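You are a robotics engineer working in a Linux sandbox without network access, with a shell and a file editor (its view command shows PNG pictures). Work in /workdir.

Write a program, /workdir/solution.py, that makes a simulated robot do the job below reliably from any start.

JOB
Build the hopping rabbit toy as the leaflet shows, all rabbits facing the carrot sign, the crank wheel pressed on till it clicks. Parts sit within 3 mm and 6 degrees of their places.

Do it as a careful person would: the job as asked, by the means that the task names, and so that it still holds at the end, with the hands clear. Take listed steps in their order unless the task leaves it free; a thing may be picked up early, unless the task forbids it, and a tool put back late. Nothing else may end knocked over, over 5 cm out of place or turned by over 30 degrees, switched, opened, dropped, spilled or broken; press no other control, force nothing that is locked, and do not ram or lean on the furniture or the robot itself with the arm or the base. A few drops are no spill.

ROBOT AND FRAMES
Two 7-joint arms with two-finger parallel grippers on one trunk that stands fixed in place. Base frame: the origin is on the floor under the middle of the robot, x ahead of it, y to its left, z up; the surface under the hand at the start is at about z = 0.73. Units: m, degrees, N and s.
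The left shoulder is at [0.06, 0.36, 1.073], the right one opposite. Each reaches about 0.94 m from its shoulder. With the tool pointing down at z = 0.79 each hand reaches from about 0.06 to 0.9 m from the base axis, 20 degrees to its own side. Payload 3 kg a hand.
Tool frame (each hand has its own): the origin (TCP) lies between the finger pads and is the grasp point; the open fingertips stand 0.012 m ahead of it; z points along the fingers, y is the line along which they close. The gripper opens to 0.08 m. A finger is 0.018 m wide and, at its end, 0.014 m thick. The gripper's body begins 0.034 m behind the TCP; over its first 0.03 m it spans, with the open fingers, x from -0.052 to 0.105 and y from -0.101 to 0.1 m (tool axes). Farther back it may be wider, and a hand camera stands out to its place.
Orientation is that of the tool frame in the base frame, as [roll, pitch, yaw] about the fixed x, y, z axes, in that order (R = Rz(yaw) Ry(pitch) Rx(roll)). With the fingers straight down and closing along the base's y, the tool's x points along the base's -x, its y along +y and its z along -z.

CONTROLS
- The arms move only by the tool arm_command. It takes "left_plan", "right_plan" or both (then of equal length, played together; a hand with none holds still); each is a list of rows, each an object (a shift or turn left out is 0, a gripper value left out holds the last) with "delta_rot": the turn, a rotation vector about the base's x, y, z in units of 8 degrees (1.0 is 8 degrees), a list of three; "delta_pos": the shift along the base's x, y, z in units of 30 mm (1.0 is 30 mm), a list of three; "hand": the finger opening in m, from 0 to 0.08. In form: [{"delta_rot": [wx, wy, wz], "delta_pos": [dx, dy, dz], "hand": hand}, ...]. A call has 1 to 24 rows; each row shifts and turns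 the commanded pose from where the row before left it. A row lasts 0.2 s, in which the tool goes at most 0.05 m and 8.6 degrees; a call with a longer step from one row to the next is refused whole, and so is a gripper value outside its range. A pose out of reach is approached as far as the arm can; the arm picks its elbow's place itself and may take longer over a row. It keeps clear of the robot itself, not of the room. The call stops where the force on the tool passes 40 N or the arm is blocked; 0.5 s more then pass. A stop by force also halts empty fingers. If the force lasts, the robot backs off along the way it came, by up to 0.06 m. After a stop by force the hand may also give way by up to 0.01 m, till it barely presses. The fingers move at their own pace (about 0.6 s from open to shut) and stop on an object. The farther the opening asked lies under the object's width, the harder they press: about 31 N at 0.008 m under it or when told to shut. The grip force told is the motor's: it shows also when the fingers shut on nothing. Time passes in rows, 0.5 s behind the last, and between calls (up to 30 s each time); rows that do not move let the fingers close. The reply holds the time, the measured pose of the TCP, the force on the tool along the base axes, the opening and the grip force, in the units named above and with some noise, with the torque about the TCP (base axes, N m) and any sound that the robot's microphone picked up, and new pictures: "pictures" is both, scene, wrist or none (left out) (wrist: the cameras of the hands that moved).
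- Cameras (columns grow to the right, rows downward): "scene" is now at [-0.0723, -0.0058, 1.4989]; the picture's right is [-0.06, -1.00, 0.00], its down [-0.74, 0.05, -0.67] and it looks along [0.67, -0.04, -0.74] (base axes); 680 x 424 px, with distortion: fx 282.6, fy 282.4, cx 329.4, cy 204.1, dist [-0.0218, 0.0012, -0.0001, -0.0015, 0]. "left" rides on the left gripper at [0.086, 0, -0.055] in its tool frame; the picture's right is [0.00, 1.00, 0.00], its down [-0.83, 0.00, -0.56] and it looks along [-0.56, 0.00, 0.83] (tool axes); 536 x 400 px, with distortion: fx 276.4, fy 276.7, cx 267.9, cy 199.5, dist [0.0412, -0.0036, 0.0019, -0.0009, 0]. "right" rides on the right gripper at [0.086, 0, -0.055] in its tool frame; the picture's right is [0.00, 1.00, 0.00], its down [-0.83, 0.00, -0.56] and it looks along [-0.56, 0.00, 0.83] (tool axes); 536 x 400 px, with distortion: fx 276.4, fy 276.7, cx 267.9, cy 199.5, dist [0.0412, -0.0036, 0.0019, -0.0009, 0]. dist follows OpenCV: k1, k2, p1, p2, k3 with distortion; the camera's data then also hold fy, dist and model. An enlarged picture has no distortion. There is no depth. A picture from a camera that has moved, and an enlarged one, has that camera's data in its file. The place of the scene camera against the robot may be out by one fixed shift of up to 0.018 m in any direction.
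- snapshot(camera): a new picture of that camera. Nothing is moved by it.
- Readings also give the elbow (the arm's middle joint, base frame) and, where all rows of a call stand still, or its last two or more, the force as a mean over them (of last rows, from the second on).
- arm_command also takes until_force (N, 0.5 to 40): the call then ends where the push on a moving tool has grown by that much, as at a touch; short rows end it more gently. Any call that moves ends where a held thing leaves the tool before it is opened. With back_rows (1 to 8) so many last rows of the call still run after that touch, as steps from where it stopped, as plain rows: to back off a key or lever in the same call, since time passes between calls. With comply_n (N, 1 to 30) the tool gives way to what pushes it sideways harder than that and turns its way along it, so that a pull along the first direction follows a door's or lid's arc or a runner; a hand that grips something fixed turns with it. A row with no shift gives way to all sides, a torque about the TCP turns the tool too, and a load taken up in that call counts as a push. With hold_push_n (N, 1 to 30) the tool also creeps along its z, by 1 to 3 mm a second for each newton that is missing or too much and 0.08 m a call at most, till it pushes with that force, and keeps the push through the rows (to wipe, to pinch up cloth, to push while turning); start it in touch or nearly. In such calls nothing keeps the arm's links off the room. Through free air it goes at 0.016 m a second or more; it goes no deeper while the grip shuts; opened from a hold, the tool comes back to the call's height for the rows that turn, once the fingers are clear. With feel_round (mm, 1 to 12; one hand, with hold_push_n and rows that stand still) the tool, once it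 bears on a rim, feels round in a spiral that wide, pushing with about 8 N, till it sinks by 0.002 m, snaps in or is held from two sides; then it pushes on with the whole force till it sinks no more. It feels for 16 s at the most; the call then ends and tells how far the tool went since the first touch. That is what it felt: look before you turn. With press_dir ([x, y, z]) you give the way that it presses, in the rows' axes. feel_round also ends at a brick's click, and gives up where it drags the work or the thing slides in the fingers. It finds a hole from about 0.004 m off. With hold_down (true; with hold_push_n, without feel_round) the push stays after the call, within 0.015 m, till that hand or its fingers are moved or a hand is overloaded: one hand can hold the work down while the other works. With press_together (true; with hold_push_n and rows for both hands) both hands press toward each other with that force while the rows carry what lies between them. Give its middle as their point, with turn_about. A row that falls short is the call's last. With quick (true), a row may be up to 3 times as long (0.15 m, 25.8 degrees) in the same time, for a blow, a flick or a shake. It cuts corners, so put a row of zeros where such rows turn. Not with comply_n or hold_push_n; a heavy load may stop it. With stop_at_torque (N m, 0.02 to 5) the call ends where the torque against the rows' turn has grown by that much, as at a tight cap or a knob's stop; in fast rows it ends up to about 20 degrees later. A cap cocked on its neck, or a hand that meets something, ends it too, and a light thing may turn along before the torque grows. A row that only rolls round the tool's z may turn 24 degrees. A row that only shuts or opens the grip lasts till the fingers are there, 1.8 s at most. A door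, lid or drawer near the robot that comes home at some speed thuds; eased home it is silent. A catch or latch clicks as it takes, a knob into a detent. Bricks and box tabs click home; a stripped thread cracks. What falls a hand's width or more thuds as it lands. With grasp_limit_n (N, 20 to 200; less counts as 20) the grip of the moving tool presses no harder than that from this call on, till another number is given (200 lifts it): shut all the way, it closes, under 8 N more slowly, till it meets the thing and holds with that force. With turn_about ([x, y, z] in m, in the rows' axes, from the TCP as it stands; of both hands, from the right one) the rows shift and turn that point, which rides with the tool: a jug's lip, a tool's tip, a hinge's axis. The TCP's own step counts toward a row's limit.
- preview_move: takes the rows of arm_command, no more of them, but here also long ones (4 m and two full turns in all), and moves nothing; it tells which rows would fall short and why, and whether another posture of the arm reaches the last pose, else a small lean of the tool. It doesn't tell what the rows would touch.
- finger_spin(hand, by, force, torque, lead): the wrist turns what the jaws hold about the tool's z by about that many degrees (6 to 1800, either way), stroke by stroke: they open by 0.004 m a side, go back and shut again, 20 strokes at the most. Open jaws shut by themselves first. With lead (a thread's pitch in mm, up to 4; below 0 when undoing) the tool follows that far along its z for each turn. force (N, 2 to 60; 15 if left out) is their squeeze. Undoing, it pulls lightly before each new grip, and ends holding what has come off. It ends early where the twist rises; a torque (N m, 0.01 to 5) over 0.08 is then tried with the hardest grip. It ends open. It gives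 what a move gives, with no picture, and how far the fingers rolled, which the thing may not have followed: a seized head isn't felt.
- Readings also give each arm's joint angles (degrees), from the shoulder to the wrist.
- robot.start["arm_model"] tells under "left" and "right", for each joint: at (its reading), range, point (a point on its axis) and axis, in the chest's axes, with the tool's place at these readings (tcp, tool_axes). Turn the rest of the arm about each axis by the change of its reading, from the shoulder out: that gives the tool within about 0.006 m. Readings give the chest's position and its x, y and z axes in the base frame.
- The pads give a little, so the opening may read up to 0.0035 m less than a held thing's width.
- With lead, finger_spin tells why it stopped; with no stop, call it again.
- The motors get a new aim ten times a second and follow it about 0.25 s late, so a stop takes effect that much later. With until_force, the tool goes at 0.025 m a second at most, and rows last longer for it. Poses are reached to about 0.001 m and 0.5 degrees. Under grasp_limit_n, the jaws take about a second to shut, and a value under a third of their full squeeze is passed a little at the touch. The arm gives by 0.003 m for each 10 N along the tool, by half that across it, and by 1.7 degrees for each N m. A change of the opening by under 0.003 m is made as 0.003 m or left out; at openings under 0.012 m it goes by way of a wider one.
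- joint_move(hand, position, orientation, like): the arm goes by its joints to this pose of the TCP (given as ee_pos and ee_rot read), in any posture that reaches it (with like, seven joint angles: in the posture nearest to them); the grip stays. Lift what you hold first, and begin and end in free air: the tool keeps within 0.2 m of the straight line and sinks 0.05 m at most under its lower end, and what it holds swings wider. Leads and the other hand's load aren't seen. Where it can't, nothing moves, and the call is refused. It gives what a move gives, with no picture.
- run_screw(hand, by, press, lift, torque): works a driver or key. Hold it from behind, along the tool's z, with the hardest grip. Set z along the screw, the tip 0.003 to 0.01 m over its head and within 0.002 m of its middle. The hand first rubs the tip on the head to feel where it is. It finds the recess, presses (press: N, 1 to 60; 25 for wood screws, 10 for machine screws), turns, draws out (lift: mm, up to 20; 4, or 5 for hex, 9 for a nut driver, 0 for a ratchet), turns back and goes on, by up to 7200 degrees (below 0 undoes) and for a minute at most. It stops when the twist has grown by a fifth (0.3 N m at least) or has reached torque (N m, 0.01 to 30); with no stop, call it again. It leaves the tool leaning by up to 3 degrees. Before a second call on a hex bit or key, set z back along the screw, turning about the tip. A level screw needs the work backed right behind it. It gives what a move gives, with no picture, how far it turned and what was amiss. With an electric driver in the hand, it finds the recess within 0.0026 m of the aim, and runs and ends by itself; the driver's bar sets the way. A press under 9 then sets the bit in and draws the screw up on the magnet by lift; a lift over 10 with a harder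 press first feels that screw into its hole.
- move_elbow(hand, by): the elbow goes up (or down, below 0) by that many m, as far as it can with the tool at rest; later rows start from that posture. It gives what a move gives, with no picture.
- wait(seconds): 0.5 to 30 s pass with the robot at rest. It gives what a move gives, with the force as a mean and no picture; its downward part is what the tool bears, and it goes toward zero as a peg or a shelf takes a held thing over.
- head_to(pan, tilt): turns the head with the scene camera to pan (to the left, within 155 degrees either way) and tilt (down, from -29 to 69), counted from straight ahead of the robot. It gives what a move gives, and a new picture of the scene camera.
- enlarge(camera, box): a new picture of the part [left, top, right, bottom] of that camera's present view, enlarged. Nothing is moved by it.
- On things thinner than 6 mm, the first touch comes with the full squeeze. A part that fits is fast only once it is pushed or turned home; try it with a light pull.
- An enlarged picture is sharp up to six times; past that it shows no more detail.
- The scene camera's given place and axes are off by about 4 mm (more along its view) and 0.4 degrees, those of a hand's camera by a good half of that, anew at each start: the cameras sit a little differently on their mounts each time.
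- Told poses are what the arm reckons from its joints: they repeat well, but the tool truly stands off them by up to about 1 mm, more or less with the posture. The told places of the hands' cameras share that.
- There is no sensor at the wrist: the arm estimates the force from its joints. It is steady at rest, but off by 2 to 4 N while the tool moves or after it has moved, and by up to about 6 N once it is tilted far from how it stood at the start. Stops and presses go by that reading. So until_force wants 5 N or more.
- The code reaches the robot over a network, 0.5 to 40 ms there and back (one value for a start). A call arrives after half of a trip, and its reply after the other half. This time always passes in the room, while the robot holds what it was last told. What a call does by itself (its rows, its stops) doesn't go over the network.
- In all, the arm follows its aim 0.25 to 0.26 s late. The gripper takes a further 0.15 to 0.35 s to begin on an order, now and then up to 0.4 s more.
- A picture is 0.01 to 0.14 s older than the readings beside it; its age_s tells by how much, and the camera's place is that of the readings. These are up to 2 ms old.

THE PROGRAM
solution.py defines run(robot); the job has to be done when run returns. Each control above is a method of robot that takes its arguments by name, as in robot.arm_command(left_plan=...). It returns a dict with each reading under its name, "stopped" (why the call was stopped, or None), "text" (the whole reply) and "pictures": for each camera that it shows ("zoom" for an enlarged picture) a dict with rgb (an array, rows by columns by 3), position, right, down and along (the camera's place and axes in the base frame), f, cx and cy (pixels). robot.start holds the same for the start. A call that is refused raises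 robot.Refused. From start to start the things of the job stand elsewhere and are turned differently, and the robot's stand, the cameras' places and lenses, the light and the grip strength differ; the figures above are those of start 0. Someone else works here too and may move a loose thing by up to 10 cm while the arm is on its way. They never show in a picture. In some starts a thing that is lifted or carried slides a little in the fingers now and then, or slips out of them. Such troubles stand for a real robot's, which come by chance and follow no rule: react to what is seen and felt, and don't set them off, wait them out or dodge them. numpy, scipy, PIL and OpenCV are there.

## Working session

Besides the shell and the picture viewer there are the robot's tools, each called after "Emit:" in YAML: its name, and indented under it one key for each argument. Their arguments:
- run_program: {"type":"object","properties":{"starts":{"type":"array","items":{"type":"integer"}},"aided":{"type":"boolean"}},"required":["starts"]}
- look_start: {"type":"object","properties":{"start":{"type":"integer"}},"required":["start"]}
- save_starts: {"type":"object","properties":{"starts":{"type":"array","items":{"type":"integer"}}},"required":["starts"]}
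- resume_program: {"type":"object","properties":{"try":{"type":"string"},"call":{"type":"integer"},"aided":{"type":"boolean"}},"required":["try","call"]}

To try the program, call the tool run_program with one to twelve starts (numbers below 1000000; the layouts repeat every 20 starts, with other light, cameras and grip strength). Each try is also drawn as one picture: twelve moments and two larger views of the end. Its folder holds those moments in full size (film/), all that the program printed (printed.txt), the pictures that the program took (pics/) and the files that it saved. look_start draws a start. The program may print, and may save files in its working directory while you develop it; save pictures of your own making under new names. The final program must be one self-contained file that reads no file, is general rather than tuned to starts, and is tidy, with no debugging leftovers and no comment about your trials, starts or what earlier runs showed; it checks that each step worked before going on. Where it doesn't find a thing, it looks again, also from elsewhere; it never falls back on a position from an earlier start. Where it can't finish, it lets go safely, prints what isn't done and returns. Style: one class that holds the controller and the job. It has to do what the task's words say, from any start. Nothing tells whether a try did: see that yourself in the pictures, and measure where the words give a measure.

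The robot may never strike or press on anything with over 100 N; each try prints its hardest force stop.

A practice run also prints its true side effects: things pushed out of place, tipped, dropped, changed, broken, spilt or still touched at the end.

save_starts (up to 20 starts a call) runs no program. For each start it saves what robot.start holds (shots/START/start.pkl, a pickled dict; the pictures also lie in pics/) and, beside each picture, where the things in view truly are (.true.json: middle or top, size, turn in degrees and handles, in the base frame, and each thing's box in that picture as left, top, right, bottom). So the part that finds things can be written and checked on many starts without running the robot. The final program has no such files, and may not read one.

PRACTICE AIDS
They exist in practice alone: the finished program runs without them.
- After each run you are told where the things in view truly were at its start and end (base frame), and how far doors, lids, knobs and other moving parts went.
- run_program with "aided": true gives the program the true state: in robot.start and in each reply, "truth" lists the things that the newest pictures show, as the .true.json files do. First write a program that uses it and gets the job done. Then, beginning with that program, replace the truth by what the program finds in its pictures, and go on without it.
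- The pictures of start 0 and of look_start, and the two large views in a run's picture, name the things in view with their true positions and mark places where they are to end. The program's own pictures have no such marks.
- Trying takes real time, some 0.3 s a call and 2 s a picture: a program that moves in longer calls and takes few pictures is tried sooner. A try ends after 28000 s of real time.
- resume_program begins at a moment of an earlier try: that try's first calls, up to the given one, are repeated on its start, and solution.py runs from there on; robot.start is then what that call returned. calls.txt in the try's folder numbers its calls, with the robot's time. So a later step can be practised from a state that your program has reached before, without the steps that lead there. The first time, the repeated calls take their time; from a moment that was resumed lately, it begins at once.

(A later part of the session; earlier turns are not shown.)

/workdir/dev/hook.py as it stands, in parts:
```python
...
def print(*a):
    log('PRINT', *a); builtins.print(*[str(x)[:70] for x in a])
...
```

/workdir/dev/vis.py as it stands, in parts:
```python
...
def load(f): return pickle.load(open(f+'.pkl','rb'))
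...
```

```bash
cd /workdir && sed -n 400,810p src/40_job.py
```

```text
        if lean > 61 or yaw > 135:
            return np.inf
        spare = 719 - max(np.linalg.norm(self.wrist(side, raised(tool, height)) - self.shoulder[side]) for height in (0, rise))
        return np.inf if spare < 2 else lean + yaw / 10 + 20 * max(12 - spare, 0)

    def opening(self, hold):
        return min(hold.width + 18, 80)

    def has_room(self, hold, pose):
        """Whether the hand can come to the part at this pose, close on it and leave it."""
        tool, part = pose @ hold.tool, [(self.shapes[hold.name], pose)]
        return not (collide(self.hand(hold.side, tool, hold.width + 3), part) or any(
            collide(self.hand(hold.side, backed(tool, way), self.opening(hold)), self.obstacles(hold.name) + part)
            for way in (0, 15, 35)))

    def strain_at(self, hold, place):
        if place.parent == "cam shaft":
            usual = next(self.usual_holds(hold.name, None))[1]
            if hold.side != usual.side or np.abs(offset(hold.tool, usual.tool)).max() > 8:
                return np.inf
        return self.strain(hold.side, self.pose_of(place) @ hold.tool, place.depth + self.CLEARANCE)

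    def suits(self, hold, place):
        return self.strain_at(hold, place) < np.inf and self.has_room(hold, self.pose_of(place))

    def usual_holds(self, name, _):
        kind = PARTS[name].kind
        for order, grip in enumerate(kind.grips):
            for lean in range(grip.leans[0], grip.leans[1] + 1, 5):
                tool = shift(*grip.point) @ shift(z=lean / 10) @ aimed(grip.yaw, lean) @ shift(z=-GROOVE)
                yield 12 * order, Hold(name, grip.side, tool, kind.width)

    def all_holds(self, name, pose):
        """The usual holds, and pinches from every side with the fingertips more or less far past their point."""
        yield from self.usual_holds(name, pose)
        for pinch, flip, angle in product(PARTS[name].kind.pinches, (0, 180), np.arange(0, 360, 7.5)):
            tool = pose @ shift(*pinch.point) @ aimed(pinch.yaw + flip, angle) @ shift(z=-GROOVE)
            if tool[2, 2] < -0.45:
                for side, bite in product(self.OTHER, (7, 4, 1.7)):
                    way = 10 * abs(tool[2, 0]) - 7 * tool[2, 2] - bite
                    yield 60 - 5 * bite, Hold(name, side, inverse(pose) @ backed(tool, way), pinch.width)

    def options(self, holds, name, pose, place):
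        """The holds that take the part from this pose to the place, easiest first, each with the part's pose."""
        options = []
        for twin in PARTS[name].kind.twins:
            start = pose @ turn(z=twin)
            for cost, hold in holds(name, start):
                cost += self.strain(hold.side, start @ hold.tool, 60) + bool(twin)
                if cost < np.inf:
                    options.append((cost + self.strain_at(hold, place), hold, start))
        return ((hold, start) for cost, hold, start in sorted(options, key=lambda option: option[0])
                if cost < np.inf and self.has_room(hold, start) and self.has_room(hold, self.pose_of(place)))

    def can_follow(self, hold, *poses):
        """Whether the arm's joints let it take the part through these poses."""
        path = [self.tool(hold.side)]
        for pose in poses:
            path += self.way(hold.side, path[-1], pose @ hold.tool)
        rows = [row for leg in zip(path, path[1:]) for row in rows_between(*leg, 1000, 180)]
        return f"{hold.side} hand would fall short" not in self.robot.preview_move(**{hold.side + "_plan": rows})

    def places(self, name):
        """The part's seat, then the places where it can be put down to be taken anew."""
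        kind = PARTS[name].kind
        seats = [name] + [other for other in PARTS if PARTS[other].kind is kind and other not in (name, *self.built)]
        spots = [inverse(self.at["mat"]) @ self.spare_spot(side) for side in self.OTHER]
        return [*map(self.seat, seats), Place("mat", shift(*self.homes[name]), kind.sunk),
                *[Place("mat", resting(self.shapes[name], spot @ turn(z=yaw) @ turn(*rest), TABLE_Z), 0)
                  for rest in kind.rests[:3] for spot in spots for yaw in range(0, 360, 45)]]

    def plan(self, name):
        """A hold on the part, and its seat or a place from which another hold gets it there."""
        places, pose = self.places(name), squared(self.at[name])
        for holds in (self.usual_holds, self.all_holds):
            unusual = holds == self.all_holds
            for side in self.OTHER if unusual else ():
                self.park(side)
            for place in places:
                option = next((option for option in islice(self.options(holds, name, pose, place), 8)
                               if not unusual or self.can_follow(*option, self.pose_of(place))), None)
                if option and (place is places[0] or any(self.options(holds, name, self.pose_of(place), places[0]))):
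                    hold, self.at[name] = option
                    return hold, place
        raise Setback(f"no hand can take the {name} from where it is")

    # ------------------------------------------------------------ handling parts

    def pick(self, hold):
        name, side = hold.name, hold.side

        def grasp():
            return squared(self.at[name]) @ hold.tool

        self.make_room(side)
        self.travel(side, backed(grasp(), 45), opening=self.opening(hold))
        self.measure([name], self.look(side, self.corners(name)), self.NEARBY)
        self.exits[side] = (backed(grasp(), 45) - grasp())[:3, 3]
        self.move(side, backed(grasp(), 35), grasp(), pace=self.SLOW, until_force=self.TOUCH)
        self.measure([name], self.look(side, self.corners(name)), Leeway((1, 1, 1, 0.3, 0.3, 1), (2, 0.8)), least=0.45)
        if np.abs(offset(grasp(), self.tool(side))[:3]).max() > 1.0:
            self.move(side, grasp())
        self.set_opening(side, 0)
        if not max(0.4 * hold.width, hold.width - 5) < self.gap(side) < hold.width + 3:
            self.set_opening(side, self.opening(hold))
            raise Setback(f"the fingers did not close on the {name}")
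        self.hold = hold
        self.exits[side] = 0, 0, 32

    def release(self):
        hold, self.hold = self.hold, None
        tool = self.tool(hold.side)
        self.exits[hold.side] = (backed(tool, 40) - tool)[:3, 3]
        self.set_opening(hold.side, self.opening(hold))
        self.leave(hold.side, rest=2)

    def release_at(self, place):
        name, side = self.hold.name, self.hold.side
        self.release()
        views = self.look(side, self.corners(name))
        self.check(name, place, self.watch_views(name) + views)

    def lay_aside(self):
        """Puts the held part on the table by touch, however it hangs in the fingers."""
        side = self.hold.side
        self.park(side)
        self.feel_down(side, self.tool(side)[2, 3] - self.spare_spot(side)[2, 3] - 14)
        self.release()

    def carry_to(self, pose):
        self.make_room(self.hold.side)
        self.travel(self.hold.side, pose @ self.hold.tool)

    def bring(self, *poses, pace=SLOW / 2, **options):
        self.move(self.hold.side, *[pose @ self.hold.tool for pose in poses], pace=pace, **options)

    def line_up(self, pose, point):
        """Brings a point of the held part right over its place in this pose; bobbing keeps the joints from sticking."""
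        for bob in (1.5, -1.5) * 5:
            miss = (carry(pose, point) - carry(self.at[self.hold.name], point)) * [1, 1, 0]
            if (np.abs(miss @ pose[:3, :2]) < PARTS[self.hold.name].kind.within).all():
                return
            self.nudge(self.hold.side, 0.55 * miss + [0, 0, bob])

    def peck(self, pose, point, depth):
        """From over its place, lowers a point of the held part to this depth under the pose; backs off if it does not go in."""
        name, side, point = self.hold.name, self.hold.side, np.array(point, float)
        self.bring(raised(pose, 2), pace=self.CREEP)
        self.line_up(pose, point)
        way = (carry(self.at[name], point) - carry(pose, point))[2] + depth
        self.nudge(side, (0, 0, -way))
        self.measure_held(self.look(side))
        miss = carry(self.at[name], point) - carry(pose, point)
        if miss[2] < -depth / 2 and np.abs(np.r_[miss[:2], offset(self.at[name], pose)[3:]]).max() < 2.5:
            return True
        self.nudge(side, (0, 0, max(way, 2 - miss[2])))
        return False

    def insert(self, place):
        name, side = self.hold.name, self.hold.side
        kind = PARTS[name].kind
        tight = np.eye(3)[int(kind.within[0] >= kind.within[1])]
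        self.carry_to(raised(self.pose_of(place), place.depth + self.CLEARANCE))
        if kind.form == "flat":
            self.post_watch(place)
        self.aim(place)
        self.exits[side] = 0, 0, place.depth + 10
        self.bring(raised(self.pose_of(place), place.depth + 4), until_force=self.TOUCH)
        for aside in self.SEARCH:
            self.aim(place)
            if self.peck(raised(self.pose_of(place), place.depth) @ shift(*aside * tight), (0, 0, 0), 4):
                break
        else:
            raise Setback(f"the {name} does not go in")
        bottom = self.pose_of(place)[2, 3]
        if not self.feel_down(side, self.at[name][2, 3] - bottom - 3):
            self.feel_down(side, self.at[name][2, 3] - bottom + (-1.5 if kind is RABBITS else 1.5), self.CREEP)
        if self.at[name][2, 3] > bottom + (12 if kind is RABBITS else 4):
            raise Setback(f"the {name} is held up on its way in")
        self.release_at(place)

    def set_down(self, place):
        side = self.hold.side
        self.carry_to(raised(self.pose_of(place), self.CLEARANCE))
        self.measure_held(self.look(side))
        self.exits[side] = 0, 0, self.CLEARANCE
        self.bring(raised(self.pose_of(place), 10), until_force=self.TOUCH)
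        self.feel_down(side, 11.5, self.CREEP)
        self.release_at(place)

    # ------------------------------------------------------------ the crank wheel

    def push_on_brace(self):
        return float(np.dot(self.now["left_force"], self.at["cam shaft"][:3, 1]))

    def brace_shaft(self):
        """Sets the left fingers astride the shaft, behind the middle cam; tells the idle reading of the push on them."""
        def fork(back):
            return levelled(self.at["cam shaft"]) @ shift(0, CAM_Y[1] + 7.5 + back, -1) @ aimed(-90, 20) @ shift(9, 0, -10)

        self.travel("left", raised(fork(8), 45), opening=15)
        self.measure_place(self.seat("crank wheel"), self.look("left"))
        self.exits["left"] = 4 * self.at["cam shaft"][:3, 1] + [0, 0, 60]
        self.move("left", raised(fork(8), 35), fork(6), fork(0.5), pace=self.SLOW)
        return self.push_on_brace()

    def squeeze_hands(self, way):
        """Moves both hands by this much toward each other along the shaft."""
        along = self.at["cam shaft"][:3, 1]
        self.play({side: [{"delta_pos": list(-sign * way * along / 4 / 30)}] * 4 + [{}] for side, sign in self.OUTWARD.items()})

    def fit_crank(self, place):
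        def before(back, across=0.0, up=0.0):
            return self.pose_of(place) @ shift(across, -back, up)

        self.clicked = False
        self.carry_to(before(55))
        idle = self.brace_shaft()
        for across, up in ((0, 0.2), (0, 1.3), (0, -1), (1.2, 0.2), (-1.2, 0.2)):
            self.measure_held(self.look("right", self.corners("crank wheel")))
            self.exits["right"] = -45 * self.at["cam shaft"][:3, 1]
            self.bring(before(21))
            views = self.look("right", cube(before(0)[:3, 3], 22))
            self.measure_held(views)
            self.measure(["right wall"], views, Leeway((2, 2, 2, 1, 0.1, 0.3), (4, 2, 0.8, 0.4)))
            self.at["cam shaft"][2, 3] = self.at["right wall"][2, 3] + PARTS["cam shaft"].seat[2] - PARTS["right wall"].seat[2]
            self.measure(["cam shaft"], views, Leeway((1, 2, 0.01, 0.01, 0.3, 0.2), (3, 1.2, 0.5)), least=0.45)
            self.bring(before(17, across, up), before(5, across, up), pace=self.CREEP)
            if self.push_on_brace() - idle < 3:
                break
            self.bring(before(55))
        else:
            raise Setback("the crank wheel does not go on")
        self.bring(before(0, 0, up), pace=self.CREEP)
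        self.release()
        self.check("crank wheel", place, self.look("right", self.corners("crank wheel")), along=10)
        self.press_crank(idle)

    def press_crank(self, idle):
        """Presses the wheel on with the shut right fingers against the bracing left ones, till it clicks."""
        place = self.seat("crank wheel")

        def presser(back):
            return levelled(self.pose_of(place)) @ shift(0, -17 - back, 0) @ aimed(-90, -15) @ shift(-9, 0, -10)

        self.travel("right", raised(presser(16), 40), opening=0)
        self.exits["right"] = [0, 0, 30] - 25 * self.at["cam shaft"][:3, 1]
        self.move("right", raised(presser(16), 10), presser(12), presser(0), pace=self.SLOW / 2)
        way = 0.0
        while not self.clicked and way < 22 and self.push_on_brace() - idle < 31:
            self.squeeze_hands(2.0)
            way += 2.0
        self.squeeze_hands(-way - 3)
        self.leave("left")
        self.leave("right")
        self.set_opening("right", 60)
        views = self.look("right", self.corners("crank wheel"))
        self.measure(["right wall"], views, self.NEARBY, self.built)
        self.check("crank wheel", place, views)
        if not self.clicked:
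            raise Setback("the crank wheel did not click")
        self.centre_handle()

    def centre_handle(self):
        """Turns the crank's handle straight down by closing the fingers loosely round it."""
        tool = levelled(self.pose_of(self.seat("crank wheel"))) @ shift(0, -36, -10) @ aimed(90, 35)
        back = shift(*-45 * tool[:3, 2])
        self.travel("right", back @ tool, opening=45)
        self.exits["right"] = back[:3, 3]
        self.move("right", tool, pace=self.SLOW, until_force=self.TOUCH)
        for opening in (25, 11, 45):
            self.set_opening("right", opening)
        self.at["crank wheel"] = levelled(self.at["crank wheel"])

    # ------------------------------------------------------------ the deck

    def tab_places(self):
        """How far the tabs of the left and the right wall stand to the left of their places, seen from the head."""
        view = self.look_from_head(carry(self.at["plinth"], np.array([(0, 130, 0), (0, -150, 0), (0, 0, 130)])))
        view = self.set_right(view, ["deck"])
        self.head = self.head._replace(camera=view.camera)
        self.measure(["plinth"], [view], Leeway((3, 3, 0.1, 0.05, 0.05, 1), (5, 2.5, 1), 15, 4), self.built)
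        places = []
        for name in ("left wall", "right wall"):
            self.at[name] = self.pose_of(self.seat(name))
            tab = carry(self.at[name], np.array([0, 0, 108]))
            change = self.misplacement([name], [view], Leeway((0.2, 0.3, 0.2, 2, 0.1, 0.1), (4, 2, 1)), least=0.5)
            places.append((carry(change, tab) - tab) @ self.at[name][:3, 1])
        return places

    def fit_deck(self, place):
        """Sets the deck aslant on the left wall's tabs, then on the right wall's, then lowers it."""
        def aslant(along, y, height):
            return self.pose_of(place) @ shift(0, along + y, height) @ turn(x=-2) @ shift(y=-y)

        side = self.hold.side
        self.carry_to(aslant(0, WALL_Y, place.depth + self.CLEARANCE))
        self.measure_held(self.look(side))
        self.exits[side] = 0, 0, place.depth + 15
        self.bring(aslant(0, WALL_Y, place.depth + 9), until_force=self.TOUCH)
        for end, y in enumerate((WALL_Y, -WALL_Y)):
            for aside in self.SEARCH:
                self.measure_held(self.look(side))
                along = self.tab_places()[end] + aside
                if self.peck(aslant(along, y, place.depth), (0, y, 0), 3.4):
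                    break
            else:
                raise Setback("the deck does not go on")
        self.bring(raised(self.pose_of(place), 5), raised(self.pose_of(place), -1.5), pace=self.CREEP)
        self.release_at(place)

    # ------------------------------------------------------------ the job

    def deliver(self, place):
        if place.depth == 0:
            self.set_down(place)
        elif place.parent == "cam shaft":
            self.fit_crank(place)
        elif self.hold.name == "deck":
            self.fit_deck(place)
        else:
            self.insert(place)

    def recover(self, name, place, failures):
        """Gets the hands clear and finds things again; gives the place to try next with a part still held."""
        for side in self.OTHER:
            self.leave(side)
        if self.hold and failures > 1:
            self.resurvey(name)
        if self.hold:
            places = [each for each in (place, *self.places(name)) if failures < 3 or each.parent == "mat"]
            place = next((each for each in places if failures < 5 and self.suits(self.hold, each)), None)
            if place:
                return place
            self.lay_aside()
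        self.resurvey(name)
        self.locate(name)
        return None

    def mount_part(self, name, failures=0):
        place = None
        for _ in range(self.ATTEMPTS):
            try:
                if failures:
                    place = self.recover(name, place, failures)
                if self.hold:
                    self.deliver(place)
                elif name == "crank wheel" and not self.clicked and self.sits_at(name, self.seat(name), along=10):
                    self.make_room("left")
                    self.press_crank(self.brace_shaft())
                elif not self.sits_at(name, self.seat(name)):
                    hold, place = self.plan(name)
                    self.pick(hold)
                    failures = 0
                    self.deliver(place)
                failures = 0
                if self.sits_at(name, self.seat(name)):
                    self.built.append(name)
                    return
            except (Setback, self.robot.Refused) as trouble:
                print(f"{trouble}; trying again")
                failures += 1
        raise Setback(f"the {name} could not be put in its place")

    def inspect(self):
        """Looks at every part of the toy; those that do not sit right no longer count as built."""
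        self.look_over("right", raised(self.at["plinth"], 90)[:3, 3], 40, 25)
        self.measure(self.built, self.look("right", self.corners(*self.built)), self.NEARBY, least=0.45)
        for name in self.built[1:]:
            try:
                self.check(name, self.seat(name), self.look("right", self.corners(name))[-1:])
            except Setback as trouble:
                print(trouble)
                self.built.remove(name)

    def build(self):
        self.find_kit()
        for doubts in range(3):
            for name in PARTS:
                if name not in self.built:
                    self.mount_part(name, doubts)
            self.inspect()
            if abs(offset(self.at["crank wheel"], self.at["plinth"])[4]) > 4.5:
                self.centre_handle()
            elif len(self.built) > len(PARTS):
                return

    def run(self):
        for stage in (self.build, self.finish):
            try:
                stage()
            except (Setback, self.robot.Refused) as trouble:
                print(trouble)
        missing = [name for name in PARTS if name not in self.built]
        print("Not done: " + ", ".join(missing) if missing else "The toy is built.")

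    def finish(self):
        """Puts down what is still held and takes both hands clear."""
        for side in self.OTHER:
            self.leave(side)
        if self.hold:
            self.lay_aside()
        for side in self.OTHER:
            self.park(side)


def run(robot):
    ToyBuilder(robot).run()
```

```bash
cd /workdir && cat dev/hook.py dev/smoke.py dev/off.py dev/vis.py dev/anom.py dev/lg dev/cat.py dev/vv.py
```

```text
# ================================================================ DEV HOOKS
import pickle, os, json, glob, time, traceback, builtins
np.set_printoptions(precision=2, suppress=True, linewidth=200)
LOG = open('log.txt', 'w')
def log(*a):
    builtins.print(*a, file=LOG, flush=True)
def print(*a):
    log('PRINT', *a); builtins.print(*[str(x)[:70] for x in a])
class Counting:
    def __init__(s, r): s.r = r; s.n = 0; s.start = r.start; s.Refused = r.Refused; s.truth = r.start.get('truth'); s.clock = 0
    def __getattr__(s, k):
        f = getattr(s.r, k)
        def g(**kw):
            s.n += 1; r = f(**kw)
            if r.get('truth'): s.truth = r['truth']
            s.clock = r.get('clock', s.clock)
            extra = [l for l in r['text'].split('\n') if l.strip() and l.split(':')[0] not in r and 'picture' not in l and 'truth' not in l]
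            if k == 'preview_move': log('   preview', r['text'][:150].replace('\n', ' | '))
            elif r.get('stopped') or extra or r.get('heard'): log('   !! call', s.n, k, r.get('stopped'), r.get('heard'), [e[:160] for e in extra])
            return r
        return g
def draw_items(view, items, others):
    im = np.clip(view.image[..., ::-1], 0, 255).astype('u1').copy()
    for t, p in items:
        pts, n = edge_points(t, p, view, others)
        if not len(pts): continue
        q, _ = project(view, carry(p, pts)); pl, st = edges_near(view, q, n, 3); ok = ((abs(pl) < 1.2) & (st > 0)).any(1)
        for a, o in zip(q, ok): cv2.circle(im, (int(a[0] * 16), int(a[1] * 16)), 14, (255, 255, 0) if o else (255, 0, 255), -1, cv2.LINE_AA, 4)
    return cv2.resize(im, (536, 400)) if im.shape[1] > 600 else cv2.resize(im[::-1, ::-1], (536, 400))
_find, LAST = find, [None]
def find(thing, guess, views, others, leeway):
    LAST[0] = F = _find(thing, guess, views, others, leeway); LAST[1:] = [(thing, others)]; return F
class Dev(ToyBuilder):
    k = 0; fired = ()
    def dump(s, views, side):
        s.k += 1
        if SAVE: pickle.dump(dict(views=[(x.image.astype('u1'), x.camera, x.focal, x.centre, x.dist) for x in views], tool=s.tool(side if side != 'head' else 'left'), tools={h: s.tool(h) for h in s.OTHER}, gaps={h: s.gap(h) for h in s.OTHER}, gap=s.gap(side if side != 'head' else 'left'), side=side, at=dict(s.at), hold=s.hold and tuple(s.hold), built=list(s.built), truth=s.robot.truth), open('v%03d.pkl' % s.k, 'wb'))
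    def look(s, side, *c):
        v = super().look(side, *c); s.dump(v, side); return v
    def look_from_head(s, *a, **kw):
        x = super().look_from_head(*a, **kw); s.dump([x], 'head'); return x
    def tab_places(s):
        r = super().tab_places(); log('  tabs', np.array(r)); return r
    def peck(s, *a):
        s.fault('peck'); r = super().peck(*a); log(' PECK', s.hold.name, r); return r
    def squeeze_hands(s, w):
        super().squeeze_hands(w); log('  squeeze', w, s.now['left_force'], s.now['right_force'])
    def true_miss(s, name, pose):
        c = s.shapes[name].corners; c = carry(pose, c); mid = (c.min(0) + c.max(0)) / 2
        d = [mid - np.array(t['centre']) * 1000 for t in s.robot.truth or [] if name.split()[-1] in t['name'].split() and 'centre' in t]
        return min(d, key=np.linalg.norm).round(1) if d else None
    def misplacement(s, names, views, leeway, frame=None, **kw):
        fr = s.at[names[0]] if frame is None else frame; who = sys._getframe(1).f_code.co_name
        if who == 'measure': who = sys._getframe(2).f_code.co_name
        try: return super().misplacement(names, views, leeway, frame, **kw)
        finally:
            F, (th, others) = LAST; new = F.pose @ inverse(fr) @ s.at[names[0]]
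            log('  v%03d c%d' % (s.k, s.robot.n), who, names[0], '+%d' % (len(names) - 1), 'moved', offset(F.pose, fr) if who == 'set_right' else offset(new, s.at[names[0]]), 'match %.2f' % F.match, 'true', None if who == 'set_right' else s.true_miss(names[0], new))
            if SAVE: cv2.imwrite('m%03d_%s_%s.jpg' % (s.k, who[-5:], names[0].replace(' ', '_')), np.hstack([draw_items(v, [(th, F.pose)], others) for v in views]))
    def calibrate(s, side):
        m = s.mount[side]; super().calibrate(side); log('calib', side, offset(s.mount[side], m))
    def play(s, plans, **kw):
        try: return super().play(plans, **kw)
        finally:
            for side in plans:
                t = s.tool(side); rel = 'seat %s' % offset(s.at[s.hold.name], s.pose_of(s.seat(s.hold.name))) if s.holds(side) else 'at %s' % t[:3, 3].round()
                log('  move c%d t%.0f' % (s.robot.n, s.robot.clock), side[0], 'err', (t - s.goal[side])[:3, 3].round(1), 'F', s.now[side + '_force'], 'gap %.1f' % s.gap(side), rel, 'q', np.round(s.now[side + '_joint angles']).astype(int))
    def plan(s, name):
        t = time.time(); h, p = super().plan(name); a, b = s.at[name] @ h.tool @ aimed(0), s.pose_of(p) @ h.tool @ aimed(0)
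        log(' PLAN', name, h.side, 'w', h.width, 'tcp', h.tool[:3, 3].round(1), 'lean/yaw %.0f %.0f -> %.0f %.0f' % (tilt(a), heading(a), tilt(b), heading(b)), 'to', p.parent, p.pose[:3, 3].round(), '%.1fs' % (time.time() - t)); return h, p
    def fault(s, stage):
        """FAULTS: {(part, stage): ('drop', share) | ('slide', dx, dz, turn)}"""
        key = (s.hold.name, stage) if s.hold else None
        if key in FAULTS and key not in s.fired:
            s.fired = (*s.fired, key); f = FAULTS[key]; side = s.hold.side
            if f[0] == 'drop':
                if len(f) > 1: s.move(side, shift(*f[1]) @ s.tool(side) @ turn(*(f[2] if len(f) > 2 else (0, 0, 0))))
                log('FAULT', key, f); s.robot.arm_command(**{side + '_plan': [{'hand': min(0.08, s.hold.width / 1000 + 0.025)}, {}, {}]}); s.robot.arm_command(**{side + '_plan': [{'hand': 0}, {}]})
    def carry_to(s, pose):
        s.leave(s.hold.side); s.fault('lift'); super().carry_to(pose); s.fault('hover')
    def pick(s, hold):
        key = (hold.name, 'grip')
        if key in FAULTS and key not in s.fired:
            s.fired = (*s.fired, key); dx, dz, a = FAULTS[key][1:]; log('FAULT', key, FAULTS[key])
            super().pick(hold._replace(tool=hold.tool @ shift(dx, 0, dz) @ turn(y=a))); s.hold = hold
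        else: super().pick(hold)
    def save_state(s):
        plain = lambda v: {k: plain(x) for k, x in v.items()} if isinstance(v, dict) else (type(v).__name__, [plain(x) for x in v]) if hasattr(v, '_fields') else [plain(x) for x in v] if isinstance(v, list) else ('tuple', [plain(x) for x in v]) if isinstance(v, tuple) else v
        d = {k: v for k, v in s.__dict__.items() if k not in ('robot', 'now', 'find_kit')}; d['head'] = s.head._replace(scene=())
        pickle.dump(plain(d), open('state_%d.pkl' % s.robot.n, 'wb'))
    def recover(s, name, place, failures):
        log('== RECOVER', name, failures, 'call', s.robot.n); s.save_state(); return super().recover(name, place, failures)
    def inspect(s):
        log('== INSPECT call', s.robot.n); s.save_state(); super().inspect(); log('crank roll', offset(s.at['crank wheel'], s.at['plinth'])[4])
    def mount_part(s, name, *a):
        log('== %s call %d t %.0f' % (name, s.robot.n, s.robot.clock)); s.save_state()
        if name == STOP: raise SystemExit
        super().mount_part(name, *a)
def unplain(v):
    if isinstance(v, dict): return {k: unplain(x) for k, x in v.items()}
    if isinstance(v, list): return [unplain(x) for x in v]
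    if isinstance(v, tuple): return tuple(unplain(x) for x in v[1]) if v[0] == 'tuple' else globals()[v[0]](*[unplain(x) for x in v[1]])
    return v
def run(robot):
    global FAULTS
    r = Counting(robot)
    if RESUME:
        d = Dev.__new__(Dev); d.__dict__.update(unplain(pickle.load(open(RESUME, 'rb')))); d.robot = r; d.now = robot.wait(seconds=0.5); d.find_kit = lambda: None
        r.n = int(RESUME.split('_')[-1][:-4]) + 1
    else: d = Dev(r)
    if callable(FAULTS): FAULTS = FAULTS(np.random.default_rng(int(robot.start['pictures']['scene']['rgb'].sum()))); log('FAULTS', FAULTS)
    try: MAIN(d)
    except SystemExit: pass
    except Exception as e:
        log(traceback.format_exc()); builtins.print('ENDED', repr(e))
    builtins.print('built', len(d.built), 'calls', r.n, 'clock', r.clock)
import sys
SAVE, STOP, RESUME, FAULTS, MAIN = True, None, None, {}, lambda d: d.run()
# smoke test: runs solution.py against a stub robot (no physics, stale pictures); catches python errors only
import pickle,sys,os,numpy as np,copy
from scipy.spatial.transform import Rotation as R
N=int(sys.argv[1]) if len(sys.argv)>1 else 0; QUICK=len(sys.argv)>2
os.makedirs('/tmp/smoke%d'%N,exist_ok=True); os.chdir('/tmp/smoke%d'%N)
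G={'__name__':'sol'}; exec(compile(open('/workdir/solution.py').read(),'solution.py','exec'),G)
class Robot:
    class Refused(Exception): pass
    def __init__(s,n):
        s.start=pickle.load(open('/workdir/shots/%d/start.pkl'%n,'rb')); s.now={k:copy.copy(v) for k,v in s.start.items()}; s.now.update(stopped=None,text='',heard='snap'); s.now.pop('truth',0); s.t=0
    def arm_command(s,left_plan=(),right_plan=(),**o):
        assert 0<max(len(left_plan),len(right_plan))<=24
        s.now=dict(s.now); s.now['clock']+=0.2*max(len(left_plan),len(right_plan))+.5
        for h,plan in (('left',left_plan),('right',right_plan)):
            for r in plan:
                p=np.array(r.get('delta_pos',[0,0,0]))*.03; w=np.array(r.get('delta_rot',[0,0,0]))*8
                assert np.linalg.norm(p)<=.05 and np.linalg.norm(w)<=8.6
                s.now[h+'_ee_pos']=list(np.add(s.now[h+'_ee_pos'],p)); s.now[h+'_ee_rot']=list((R.from_rotvec(w,degrees=True)*R.from_euler('xyz',s.now[h+'_ee_rot'],degrees=True)).as_euler('xyz',degrees=True))
                if 'hand' in r:
                    assert 0<=r['hand']<=.08
                    f=sys._getframe(); w=0
                    while f:
                        if f.f_code.co_name=='pick': w=f.f_locals['hold'].width/1000
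                        f=f.f_back
                    s.now[h+'_finger_gap']=max(r['hand'],w)
        return s.now
    def wait(s,**k): return s.now
    def preview_move(s,**k):
        assert all(len(v)<=24 for v in k.values()); return dict(text='')
    def snapshot(s,camera): return dict(text='',pictures={camera:s.start['pictures'][camera]})
    def head_to(s,**k): return dict(s.now,pictures={'scene':s.start['pictures']['scene']})
    def enlarge(s,camera,box): return dict(text='',pictures={'zoom':s.start['pictures'][camera]})
real=G['fit']; calls=[0]
def fit(thing,guess,views,*a,**k):
    calls[0]+=1
    if calls[0]==1:
        t=[t for t in views and robot.start['truth'] if 'board' in t['name']][0]['centre']; real(thing,guess,views,*a,**k)
        return G['Fit'](G['shift'](t[0]*1000,t[1]*1000,750),0.9)
    if not QUICK: real(thing,guess,views,*a,**k)
    return G['Fit'](guess,0.95 if QUICK or calls[0]%7 else 0.8)
G['fit']=fit; rs=G['search']
G['search']=lambda thing,guesses,*a,**k:(QUICK or rs(thing,guesses,*a,**k),[guesses[len(guesses)//2]])[1]
G['RESUME']=None; G['FAULTS']={}
if QUICK: G['SAVE']=False
robot=Robot(N)
if 'truth' not in robot.start:
    import json,glob; robot.start['truth']=json.load(open(glob.glob('/workdir/shots/%d/pics/*scene.true.json'%N)[0]))
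    if isinstance(robot.start['truth'],dict): robot.start['truth']=[v for v in robot.start['truth'].values() if isinstance(v,list)][0]
G['ToyBuilder'].tell_rabbits=(lambda f:lambda s:(f(s),setattr(s,'homes',dict(G['HOMES'])),s.at.update({n:s.at['mat']@G['shift'](*h) for n,h in s.homes.items()})))(G['ToyBuilder'].tell_rabbits)
G['run'](robot)
if os.path.exists('log.txt'): os.system('grep -A25 Traceback log.txt | tail -8')
# offline builder for planner tests
import pickle,glob,sys,time,json
for f in sorted(glob.glob('/workdir/src/*.py')): exec(open(f).read())
np.set_printoptions(precision=1,suppress=True,linewidth=170)
class Stub:
    class Refused(Exception): pass
    def __init__(s,n): s.start=pickle.load(open('/workdir/shots/%d/start.pkl'%n,'rb'))
    def preview_move(s,**k): return {}
BOARDS={0:(615,-50),1:(665,0),2:(565,50),3:(515,-100),4:(615,50),5:(565,-50),6:(665,50),11:(715,50),12:(715,-50),13:(615,0),19:(565,0)}
def builder(n,upto=None):
    d=ToyBuilder(Stub(n)); d.park=lambda s:None
    d.at={k:shift(*BOARDS[n],750)@shift(*h) for k,h in HOMES.items()}
    for k in PARTS:
        if k==upto or upto is None: break
        d.at[k]=d.pose_of(d.seat(k)); d.built.append(k)
    return d
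def desc(d,h,p):
    a,b=d.at[h.name]@h.tool@aimed(0),d.pose_of(p)@h.tool@aimed(0)
    return '%s w%g %.0f/%.0f>%.0f/%.0f%s'%(h.side[0],h.width,tilt(a),heading(a),tilt(b),heading(b),'' if np.allclose(p.pose,d.seat(h.name).pose) and p.parent!='mat' else ' VIA %s %s'%(p.parent,p.pose[:3,3].round()))
import pickle,glob,os,sys,time
for f in sorted(glob.glob('/workdir/src/[123]*.py')): exec(open(f).read())
def load(f): return pickle.load(open(f+'.pkl','rb'))
def mkview(P,mount=np.eye(4),scene=()):
    C=np.eye(4); C[:3,:3]=Rotation.from_matrix(np.stack([P['right'],P['down'],P['along']],1)).as_matrix(); C[:3,3]=P['position']*1000
    return View(P['rgb'].astype('f4'),C@mount,np.array([P['f'],P.get('fy',P['f'])]),np.array([P['cx'],P['cy']])-0.5,P.get('dist',np.zeros(5)),list(scene))
def draw(view,items,scale=2,gain=1.0):
    im=cv2.resize(np.clip(view.image[...,::-1]*gain,0,255).astype('u1'),None,fx=scale,fy=scale,interpolation=cv2.INTER_CUBIC)
    for k,(t,p) in enumerate(items):
        pts,n=edge_points(t,p,view,[it for j,it in enumerate(items) if j!=k])
        if not len(pts): continue
        q,_=project(view,carry(p,pts)); pl,st=edges_near(view,q,n,3); ok=((abs(pl)<1.2)&(st>0)).any(1)
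        for a,o in zip((q+0.5)*scale-0.5,ok): cv2.circle(im,(int(a[0]*16),int(a[1]*16)),20,(255,255,0) if o else (255,0,255),-1,cv2.LINE_AA,4)
    return im[::-1,::-1]
def sheet(ims,cols,out):
    h=max(i.shape[0] for i in ims); w=max(i.shape[1] for i in ims)
    ims=[np.pad(i,((0,h-i.shape[0]),(0,w-i.shape[1]),(0,0))) for i in ims]
    while len(ims)%cols: ims.append(ims[0]*0)
    cv2.imwrite(out,np.vstack([np.hstack(ims[i:i+cols]) for i in range(0,len(ims),cols)]))
np.set_printoptions(precision=2,suppress=True,linewidth=160)
def loadv(f,fing=True):
    d=load(f); sc=[(fingers(d['gap']),d['tool'])] if fing else []
    d['v']=[View(im.astype('f4'),c,fo,ce,di,sc) for im,c,fo,ce,di in d['views']]; return d
import re,sys,glob,numpy as np
# lists weak matches, large corrections, stops and prints
for pat in sys.argv[1:]:
  for f in sorted(glob.glob('/workdir/runs/%s/log.txt'%pat)):
    n=0
    for l in open(f):
        m=re.match(r'\s+v(\d+) c(\d+) (\w+) (.*?) \+(\d+) moved \[(.*?)\] match (\S+)',l); show='PRINT' in l and 'built' not in l or '!!' in l and 'snap' not in l or 'PECK' in l and 'False' in l
        if m:
            mv=np.array(m[6].split(),float); show=float(m[7])<0.68 or (m[3]!='set_right' and (abs(mv[:3]).max()>2 or abs(mv[3:]).max()>2))
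        if show:
            n+=1
            if n<=8: print(f.split('/')[-2][9:],re.sub(r'\s+',' ',re.sub(r'(\.\d)\d(?=[ \]])(?! true)',r'\1',l))[:135])
#!/bin/bash
grep -v '^  File\|^    \|^Traceback' /workdir/runs/$1/log.txt | sed 's/  */ /g; s/\[ /[/g; s/ \]/]/g' | cut -c1-${2:-170}
import sys,cv2,glob,numpy as np
# cat.py cols files... : tiles all 536x400 panes of the files into pics/t.png
cols=int(sys.argv[1]); P=[]
for f in sys.argv[2:]:
    f,_,sel=f.partition(':'); f=sorted(glob.glob(f))[0]; im=cv2.imread(f); n=max(1,im.shape[1]//536)
    for i in (range(n) if not sel else [int(c) for c in sel]):
        p=cv2.resize(im[:,i*536:(i+1)*536] if im.shape[0]<=400 else im,(536,400)); cv2.putText(p,'/'.join(f.split('/')[-2:])[4:-4],(5,15),0,0.5,(0,255,255),1); P.append(p)
while len(P)%cols: P.append(P[0]*0)
cv2.imwrite('/workdir/pics/t.png',np.vstack([np.hstack(P[i:i+cols]) for i in range(0,len(P),cols)]))
# vv.py run k[:i] ... -> writes raw views as jpgs and tiles them
import sys,pickle,cv2,numpy as np
P=[]
for a in sys.argv[3:]:
    k,_,sel=a.partition(':'); d=pickle.load(open('/workdir/runs/%s/v%03d.pkl'%(sys.argv[2],int(k)),'rb'))
    for i in (range(len(d['views'])) if not sel else map(int,sel)):
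        p=cv2.resize(d['views'][i][0][::-1,::-1,::-1],(536,400)); cv2.putText(p,'v%s.%d'%(k,i),(5,15),0,0.5,(0,255,255),1); P.append(p)
cols=int(sys.argv[1])
while len(P)%cols: P.append(P[0]*0)
cv2.imwrite('/workdir/pics/t.png',np.vstack([np.hstack(P[i:i+cols]) for i in range(0,len(P),cols)]))
```

```bash
cd /workdir && ls runs | tail -12; cat dev/x50.py dev/x51.py; dev/lg 034_start12 200 | tail -40; dev/lg 035_start12 200 | tail -30; python - <<'E'
import pickle
s=pickle.load(open('shots/12/start.pkl','rb'))
print({k:v for k,v in s.items() if k not in('pictures','text','truth')})
E
```

```text
029_start30
030_start30
031_start30
032_start17
033_start0
033_start12
033_start15
033_start22
033_start27
033_start30
034_start12
035_start12
def MAIN(d):
    r=d.robot.r; print_=builtins.print
    print_([j['range'] for j in []], d.now['left_joint angles'], d.now['left_elbow'], d.tool('left')[:3,3])
    p=d.seat('yellow rabbit')
    goal=raised(d.pose_of(p),p.depth+40)@d.hold.tool
    print_('goal',goal[:3,3],'spare',719-np.linalg.norm(d.wrist('left',goal)-d.shoulder['left']))
    for g in (goal,raised(goal,-40),raised(goal,-80)):
        print_(r.preview_move(left_plan=rows_between(d.tool('left'),g,1000,180))['text'][:400])
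def MAIN(d):
    P=builtins.print
    def q(s,lab): P(lab,s,np.round(d.now[s+'_joint angles']).astype(int),np.round(d.now[s+'_elbow'],2))
    q('left','start'); q('right','start')
    h,p=d.plan('yellow rabbit'); d.pick(h); q('left','picked'); d.leave('left')
    path=d.way('left',d.tool('left'),raised(d.pose_of(p),p.depth+40)@h.tool)
    P([x[:3,3].round() for x in path])
    rows=d.rows('left',path,45)
    for i in range(0,len(rows),3): d.play({'left':rows[i:i+3]}); q('left',str(d.tool('left')[:3,3].round()))
 PLAN yellow rabbit left w 5 tcp [-0. 0.1 89.5] lean/yaw 35 -90 -> 35 -90 to right guide [0. 0. -16.] 0.1s
 move c366 t384 r err [-0.4 0.7 0.2] F [-0.8, 1.0, 0.2] gap 40.0 at [420. -479. 1050.] q [40 -48 -52 148 -38 70 13]
 move c367 t389 l err [0.5 -0.6 -0.5] F [-0.5, 0.3, -0.8] gap 22.8 at [645. 264. 884.] q [129 -40 -124 119 4 37 -96]
 v100 c369 pick yellow rabbit +0 moved [0.41 0.48 -0.19 -0. -0.06 -0.1] match 0.85 true None
 move c370 t392 l err [0.1 -0.3 -0.1] F [1.0, 1.5, -1.2] gap 22.8 at [645. 265. 840.] q [132 -46 -128 119 1 33 -96]
 v101 c372 pick yellow rabbit +0 moved [0.02 -0.45 -0.25 0.06 0.01 0.01] match 0.87 true None
 move c373 t394 l err [0. -0.3 -0.] F [1.3, 1.6, -1.1] gap 4.8 at [645. 265. 840.] q [131 -46 -128 119 1 33 -96]
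 move c374 t396 l err [0.8 -0.1 -0.2] F [0.1, 0.1, -1.4] gap 4.8 seat [-129.91 356.11 -48.11 -0.41 0.38 0.08] q [129 -42 -125 120 3 35 -96]
 move c375 t397 l err [-129.2 357.6 1.] F [0.2, 0.9, -1.5] gap 4.8 seat [-128.77 357.67 82.67 -0.31 0.38 -0.02] q [118 -29 -112 117 11 49 -94]
 move c376 t398 l err [-100.4 277.4 1.1] F [-0.2, 1.3, -0.9] gap 4.8 seat [-100.02 277.45 82.92 -0.31 0.38 -0.02] q [133 -34 -118 110 7 46 -85]
 move c377 t399 l err [-57.4 158.7 1.4] F [-0.5, 0.6, -0.8] gap 4.8 seat [-57.1 158.88 83.44 -0.21 0.38 -0.22] q [155 -43 -126 94 0 46 -73]
 move c378 t400 l err [-18.7 51.9 0.5] F [0.0, -0.9, -1.6] gap 4.8 seat [-18.22 52.36 82.74 -0.01 0.22 -0.31] q [164 -78 -97 67 -52 63 -47]
 move c379 t401 l err [-18.7 50.5 0.8] F [0.0, 0.3, -1.7] gap 4.8 seat [-18.22 50.96 83.05 -0.01 0.22 -0.21] q [164 -82 -92 66 -58 66 -45]
{'stopped': None, 'clock': 0.0, 'left_ee_pos': [0.5617, 0.227, 1.079], 'left_ee_rot': [-180.0, 0.0, -180.0], 'left_force': [0.0, 0.0, 0.0], 'left_torque': [0.0, 0.0, 0.0], 'left_finger_gap': 0.08, 'left_grip_force': 0.2, 'left_joint angles': [9.7, -5.1, 5.0, 123.4, 0.5, 61.8, 14.4], 'left_elbow': [0.1108, 0.344, 1.395], 'right_ee_pos': [0.5792, -0.2153, 1.0509], 'right_ee_rot': [180.0, 0.0, 180.0], 'right_force': [0.0, 0.0, 0.0], 'right_torque': [0.0, 0.0, 0.0], 'right_finger_gap': 0.08, 'right_grip_force': 0.0, 'right_joint angles': [11.4, -0.3, 4.2, 122.0, 0.0, 58.3, 15.5], 'right_elbow': [0.138, -0.338, 1.3889], 'chest position': [0.0001, 0.0001, 1.073], 'chest axes': [[1.0, 0.0004, 0.0], [-0.0004, 1.0, 0.0], [0.0, 0.0, 1.0]], 'head pan, tilt': [2.1, 43.9], 'arm_model': {'left': {'at': [9.74, -5.13, 4.99, 123.37, 0.51, 61.78, 14.45], 'range': [[-164.0, 164.0], [-99.0, 99.0], [-164.0, 164.0], [6.0, 174.0], [-164.0, 164.0], [-33.0, 179.0],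 [-209.0, 119.0]], 'point': [[0.06, 0.36, 0.0], [0.06, 0.36, 0.0], [0.0322, 0.3648, 0.3147], [0.1116, 0.3439, 0.3221], [0.4768, 0.2489, 0.213], [0.4768, 0.2489, 0.213], [0.5619, 0.2269, 0.1059]], 'axis': [[0.0, 0.0, -1.0], [0.1692, 0.9856, 0.0], [0.0881, -0.0151, -0.996], [0.2539, 0.9672, 0.0078], [-0.8529, 0.2201, 0.4734], [0.2498, 0.9683, -0.0001], [0.0006, 0.0, 1.0]], 'slides': [False, False, False, False, False, False, False], 'tcp': [0.5619, 0.2269, 0.0059], 'tool_axes': [[-1.0, 0.0003, 0.0006], [0.0003, 1.0, 0.0], [-0.0006, 0.0, -1.0]]}, 'right': {'at': [11.38, -0.31, 4.17, 122.01, 0.02, 58.31, 15.52], 'range': [[-164.0, 164.0], [-99.0, 99.0], [-164.0, 164.0], [6.0, 174.0], [-164.0, 164.0], [-33.0, 179.0], [-209.0, 119.0]], 'point': [[0.06, -0.36, 0.0], [0.06, -0.36, 0.0], [0.0583, -0.3603, 0.316], [0.1378, -0.3382, 0.3164], [0.4943, -0.2391, 0.1848], [0.4943, -0.2391, 0.1848], [0.5791, -0.2155, 0.0778]], 'axis': [[0.0, 0.0, 1.0], [-0.1973, 0.9803, 0.0], [-0.0053, -0.0011, 1.0], [-0.2681, 0.9634, -0.0004], [0.8197, 0.2279, -0.5255], [-0.2679, 0.9635, 0.0], [-0.0002, -0.0001, -1.0]], 'slides': [False, False, False, False, False, False, False], 'tcp': [0.5791, -0.2155, -0.0222], 'tool_axes': [[-1.0, -0.0003, 0.0002], [-0.0003, 1.0, -0.0001], [-0.0002, -0.0001, -1.0]]}}}
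```

```bash
cd /workdir && python - <<'E'
import cv2,glob,numpy as np,pickle
P=[pickle.load(open('shots/%d/start.pkl'%n,'rb'))['pictures']['scene']['rgb'][...,::-1] for n in (0,3,11,12)]
cv2.imwrite('pics/t.png',np.vstack([np.hstack(P[:2]),np.hstack(P[2:])]))
for n in range(20):
    s=pickle.load(open('shots/%d/start.pkl'%n,'rb')); print(n,s['left_joint angles'],s['right_joint angles'])
E
cat shots/0/pics/*scene.true.json | head -c 1500
```

```text
0 [16.1, -11.4, 5.7, 128.1, 1.3, 63.3, 21.1] [9.7, 16.9, 4.7, 108.5, -1.7, 54.7, 15.1]
1 [1.2, -11.5, 0.9, 138.8, 0.2, 52.6, 2.0] [22.3, 0.0, 4.6, 130.7, 0.0, 49.3, 26.9]
2 [1.7, -13.1, 1.0, 145.5, 0.3, 47.7, 2.5] [20.2, -5.7, 5.3, 123.0, 0.6, 62.7, 25.1]
3 [18.1, 4.6, 4.8, 115.5, -0.4, 60.0, 23.1] [10.5, -6.2, 5.4, 136.6, 0.8, 49.6, 15.4]
4 [-8.8, -7.7, 0.3, 130.7, 0.1, 57.0, -8.5] [15.6, 14.0, 4.8, 109.8, -1.4, 56.3, 21.0]
5 [6.9, 11.4, 5.0, 115.7, -1.2, 52.9, 12.5] [9.8, -20.1, 7.6, 139.6, 3.1, 60.3, 15.4]
6 [4.2, -2.5, 0.4, 118.5, 0.0, 64.0, 4.6] [12.7, 3.2, 5.0, 127.0, -0.3, 49.8, 17.9]
7 [1.5, -8.3, 3.6, 129.1, 0.6, 59.2, 4.8] [12.0, 11.0, 4.3, 116.3, -1.0, 52.8, 16.8]
8 [3.4, -27.8, 3.3, 143.8, 1.7, 64.0, 5.6] [11.3, 11.2, 5.4, 108.5, -1.2, 60.4, 17.3]
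9 [1.4, -22.0, 5.0, 152.0, 2.4, 49.9, 4.4] [19.0, 8.0, 4.8, 106.3, -0.7, 65.6, 24.0]
10 [7.6, -3.9, 7.2, 133.0, 0.6, 50.8, 14.4] [10.2, -4.9, 5.1, 136.4, 0.6, 48.6, 14.9]
11 [5.2, 4.4, -2.4, 123.3, 0.2, 52.3, 2.7] [15.7, 13.5, 6.1, 99.0, -1.5, 67.5, 22.2]
12 [9.7, -5.1, 5.0, 123.4, 0.5, 61.8, 14.4] [11.4, -0.3, 4.2, 122.0, 0.0, 58.3, 15.5]
13 [9.3, -15.5, 8.2, 143.7, 2.8, 51.7, 15.5] [15.2, 5.6, 5.2, 111.7, -0.6, 62.8, 20.6]
14 [0.9, -8.0, 3.7, 130.3, 0.6, 57.7, 4.2] [32.1, -15.1, 9.0, 132.7, 2.6, 62.2, 39.5]
15 [4.0, 0.3, -0.4, 126.3, 0.0, 53.4, 3.6] [21.8, 3.1, 4.5, 117.6, -0.3, 59.3, 26.5]
16 [4.8, 1.3, 4.0, 115.1, -0.1, 63.6, 8.9] [14.5, -0.5, 7.8, 115.3, 0.1, 65.3, 22.1]
17 [3.5, -9.0, -1.1, 127.0, -0.2, 62.0, 2.6] [25.4, -0.6, 5.2, 127.7, 0.1, 52.9, 30.6]
18 [5.2, -5.8, 4.5, 125.6, 0.5, 60.1, 9.4] [9.9, -10.2, 5.4, 134.7, 1.1, 55.5, 14.5]
19 [3.6, 4.4, 2.2, 124.5, -0.3, 51.2, 6.0] [20.0, -4.2, 4.8, 129.8, 0.5, 54.3, 24.6]
{"time_s": 0.0, "things": [{"name": "end wall", "centre": [0.685, 0.14, 0.804], "size": [0.005, 0.08, 0.108], "yaw": -90.0, "tilt": 0, "foot_top_z": [0.75, 0.858], "box": [272, 158, 278, 189]}, {"name": "end wall", "centre": [0.685, 0.195, 0.804], "size": [0.005, 0.08, 0.108], "yaw": -90.0, "tilt": 0, "foot_top_z": [0.75, 0.858], "box": [255, 159, 263, 191]}, {"name": "cam shaft", "centre": [0.57, -0.057, 0.779], "size": [0.05, 0.052, 0.238], "yaw": -146.0, "tilt": 90, "foot_top_z": [0.754, 0.804], "box": [297, 192, 367, 208]}, {"name": "grass deck", "centre": [0.493, -0.05, 0.765], "size": [0.228, 0.058, 0.01], "yaw": -90.0, "tilt": 0, "foot_top_z": [0.76, 0.77], "box": [296, 211, 368, 230]}, {"name": "guide block", "centre": [0.545, -0.235, 0.763], "size": [0.022, 0.022, 0.026], "yaw": -90.0, "tilt": 0, "foot_top_z": [0.75, 0.776], "box": [381,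 201, 389, 209]}, {"name": "white hopping rabbit", "centre": [0.545, 0.12, 0.807], "size": [0.045, 0.008, 0.114], "yaw": -90.0, "tilt": 0, "foot_top_z": [0.75, 0.864], "box": [270, 189, 284, 209]}, {"name": "guide block", "centre": [0.545, -0.29, 0.763], "size": [0.022, 0.022, 0.026], "yaw": -90.0, "tilt": 0, "foot_top_z": [0.75, 0.776], "box": [397, 201, 405, 209]}, {"name": "pink hopping rabbit", "centre": [0.545, 0.192, 0.807], "size": [0.045, 0.008, 0.114], "yaw": -90.0, "tilt": 0, "foot_top_z": [0.75, 0.864], "box": [247, 190, 261, 210]}, {"name": "guide block", "centre": [0.545, -0.345, 0.763], "size": [0.022, 0.022, 0.026], "ya
```

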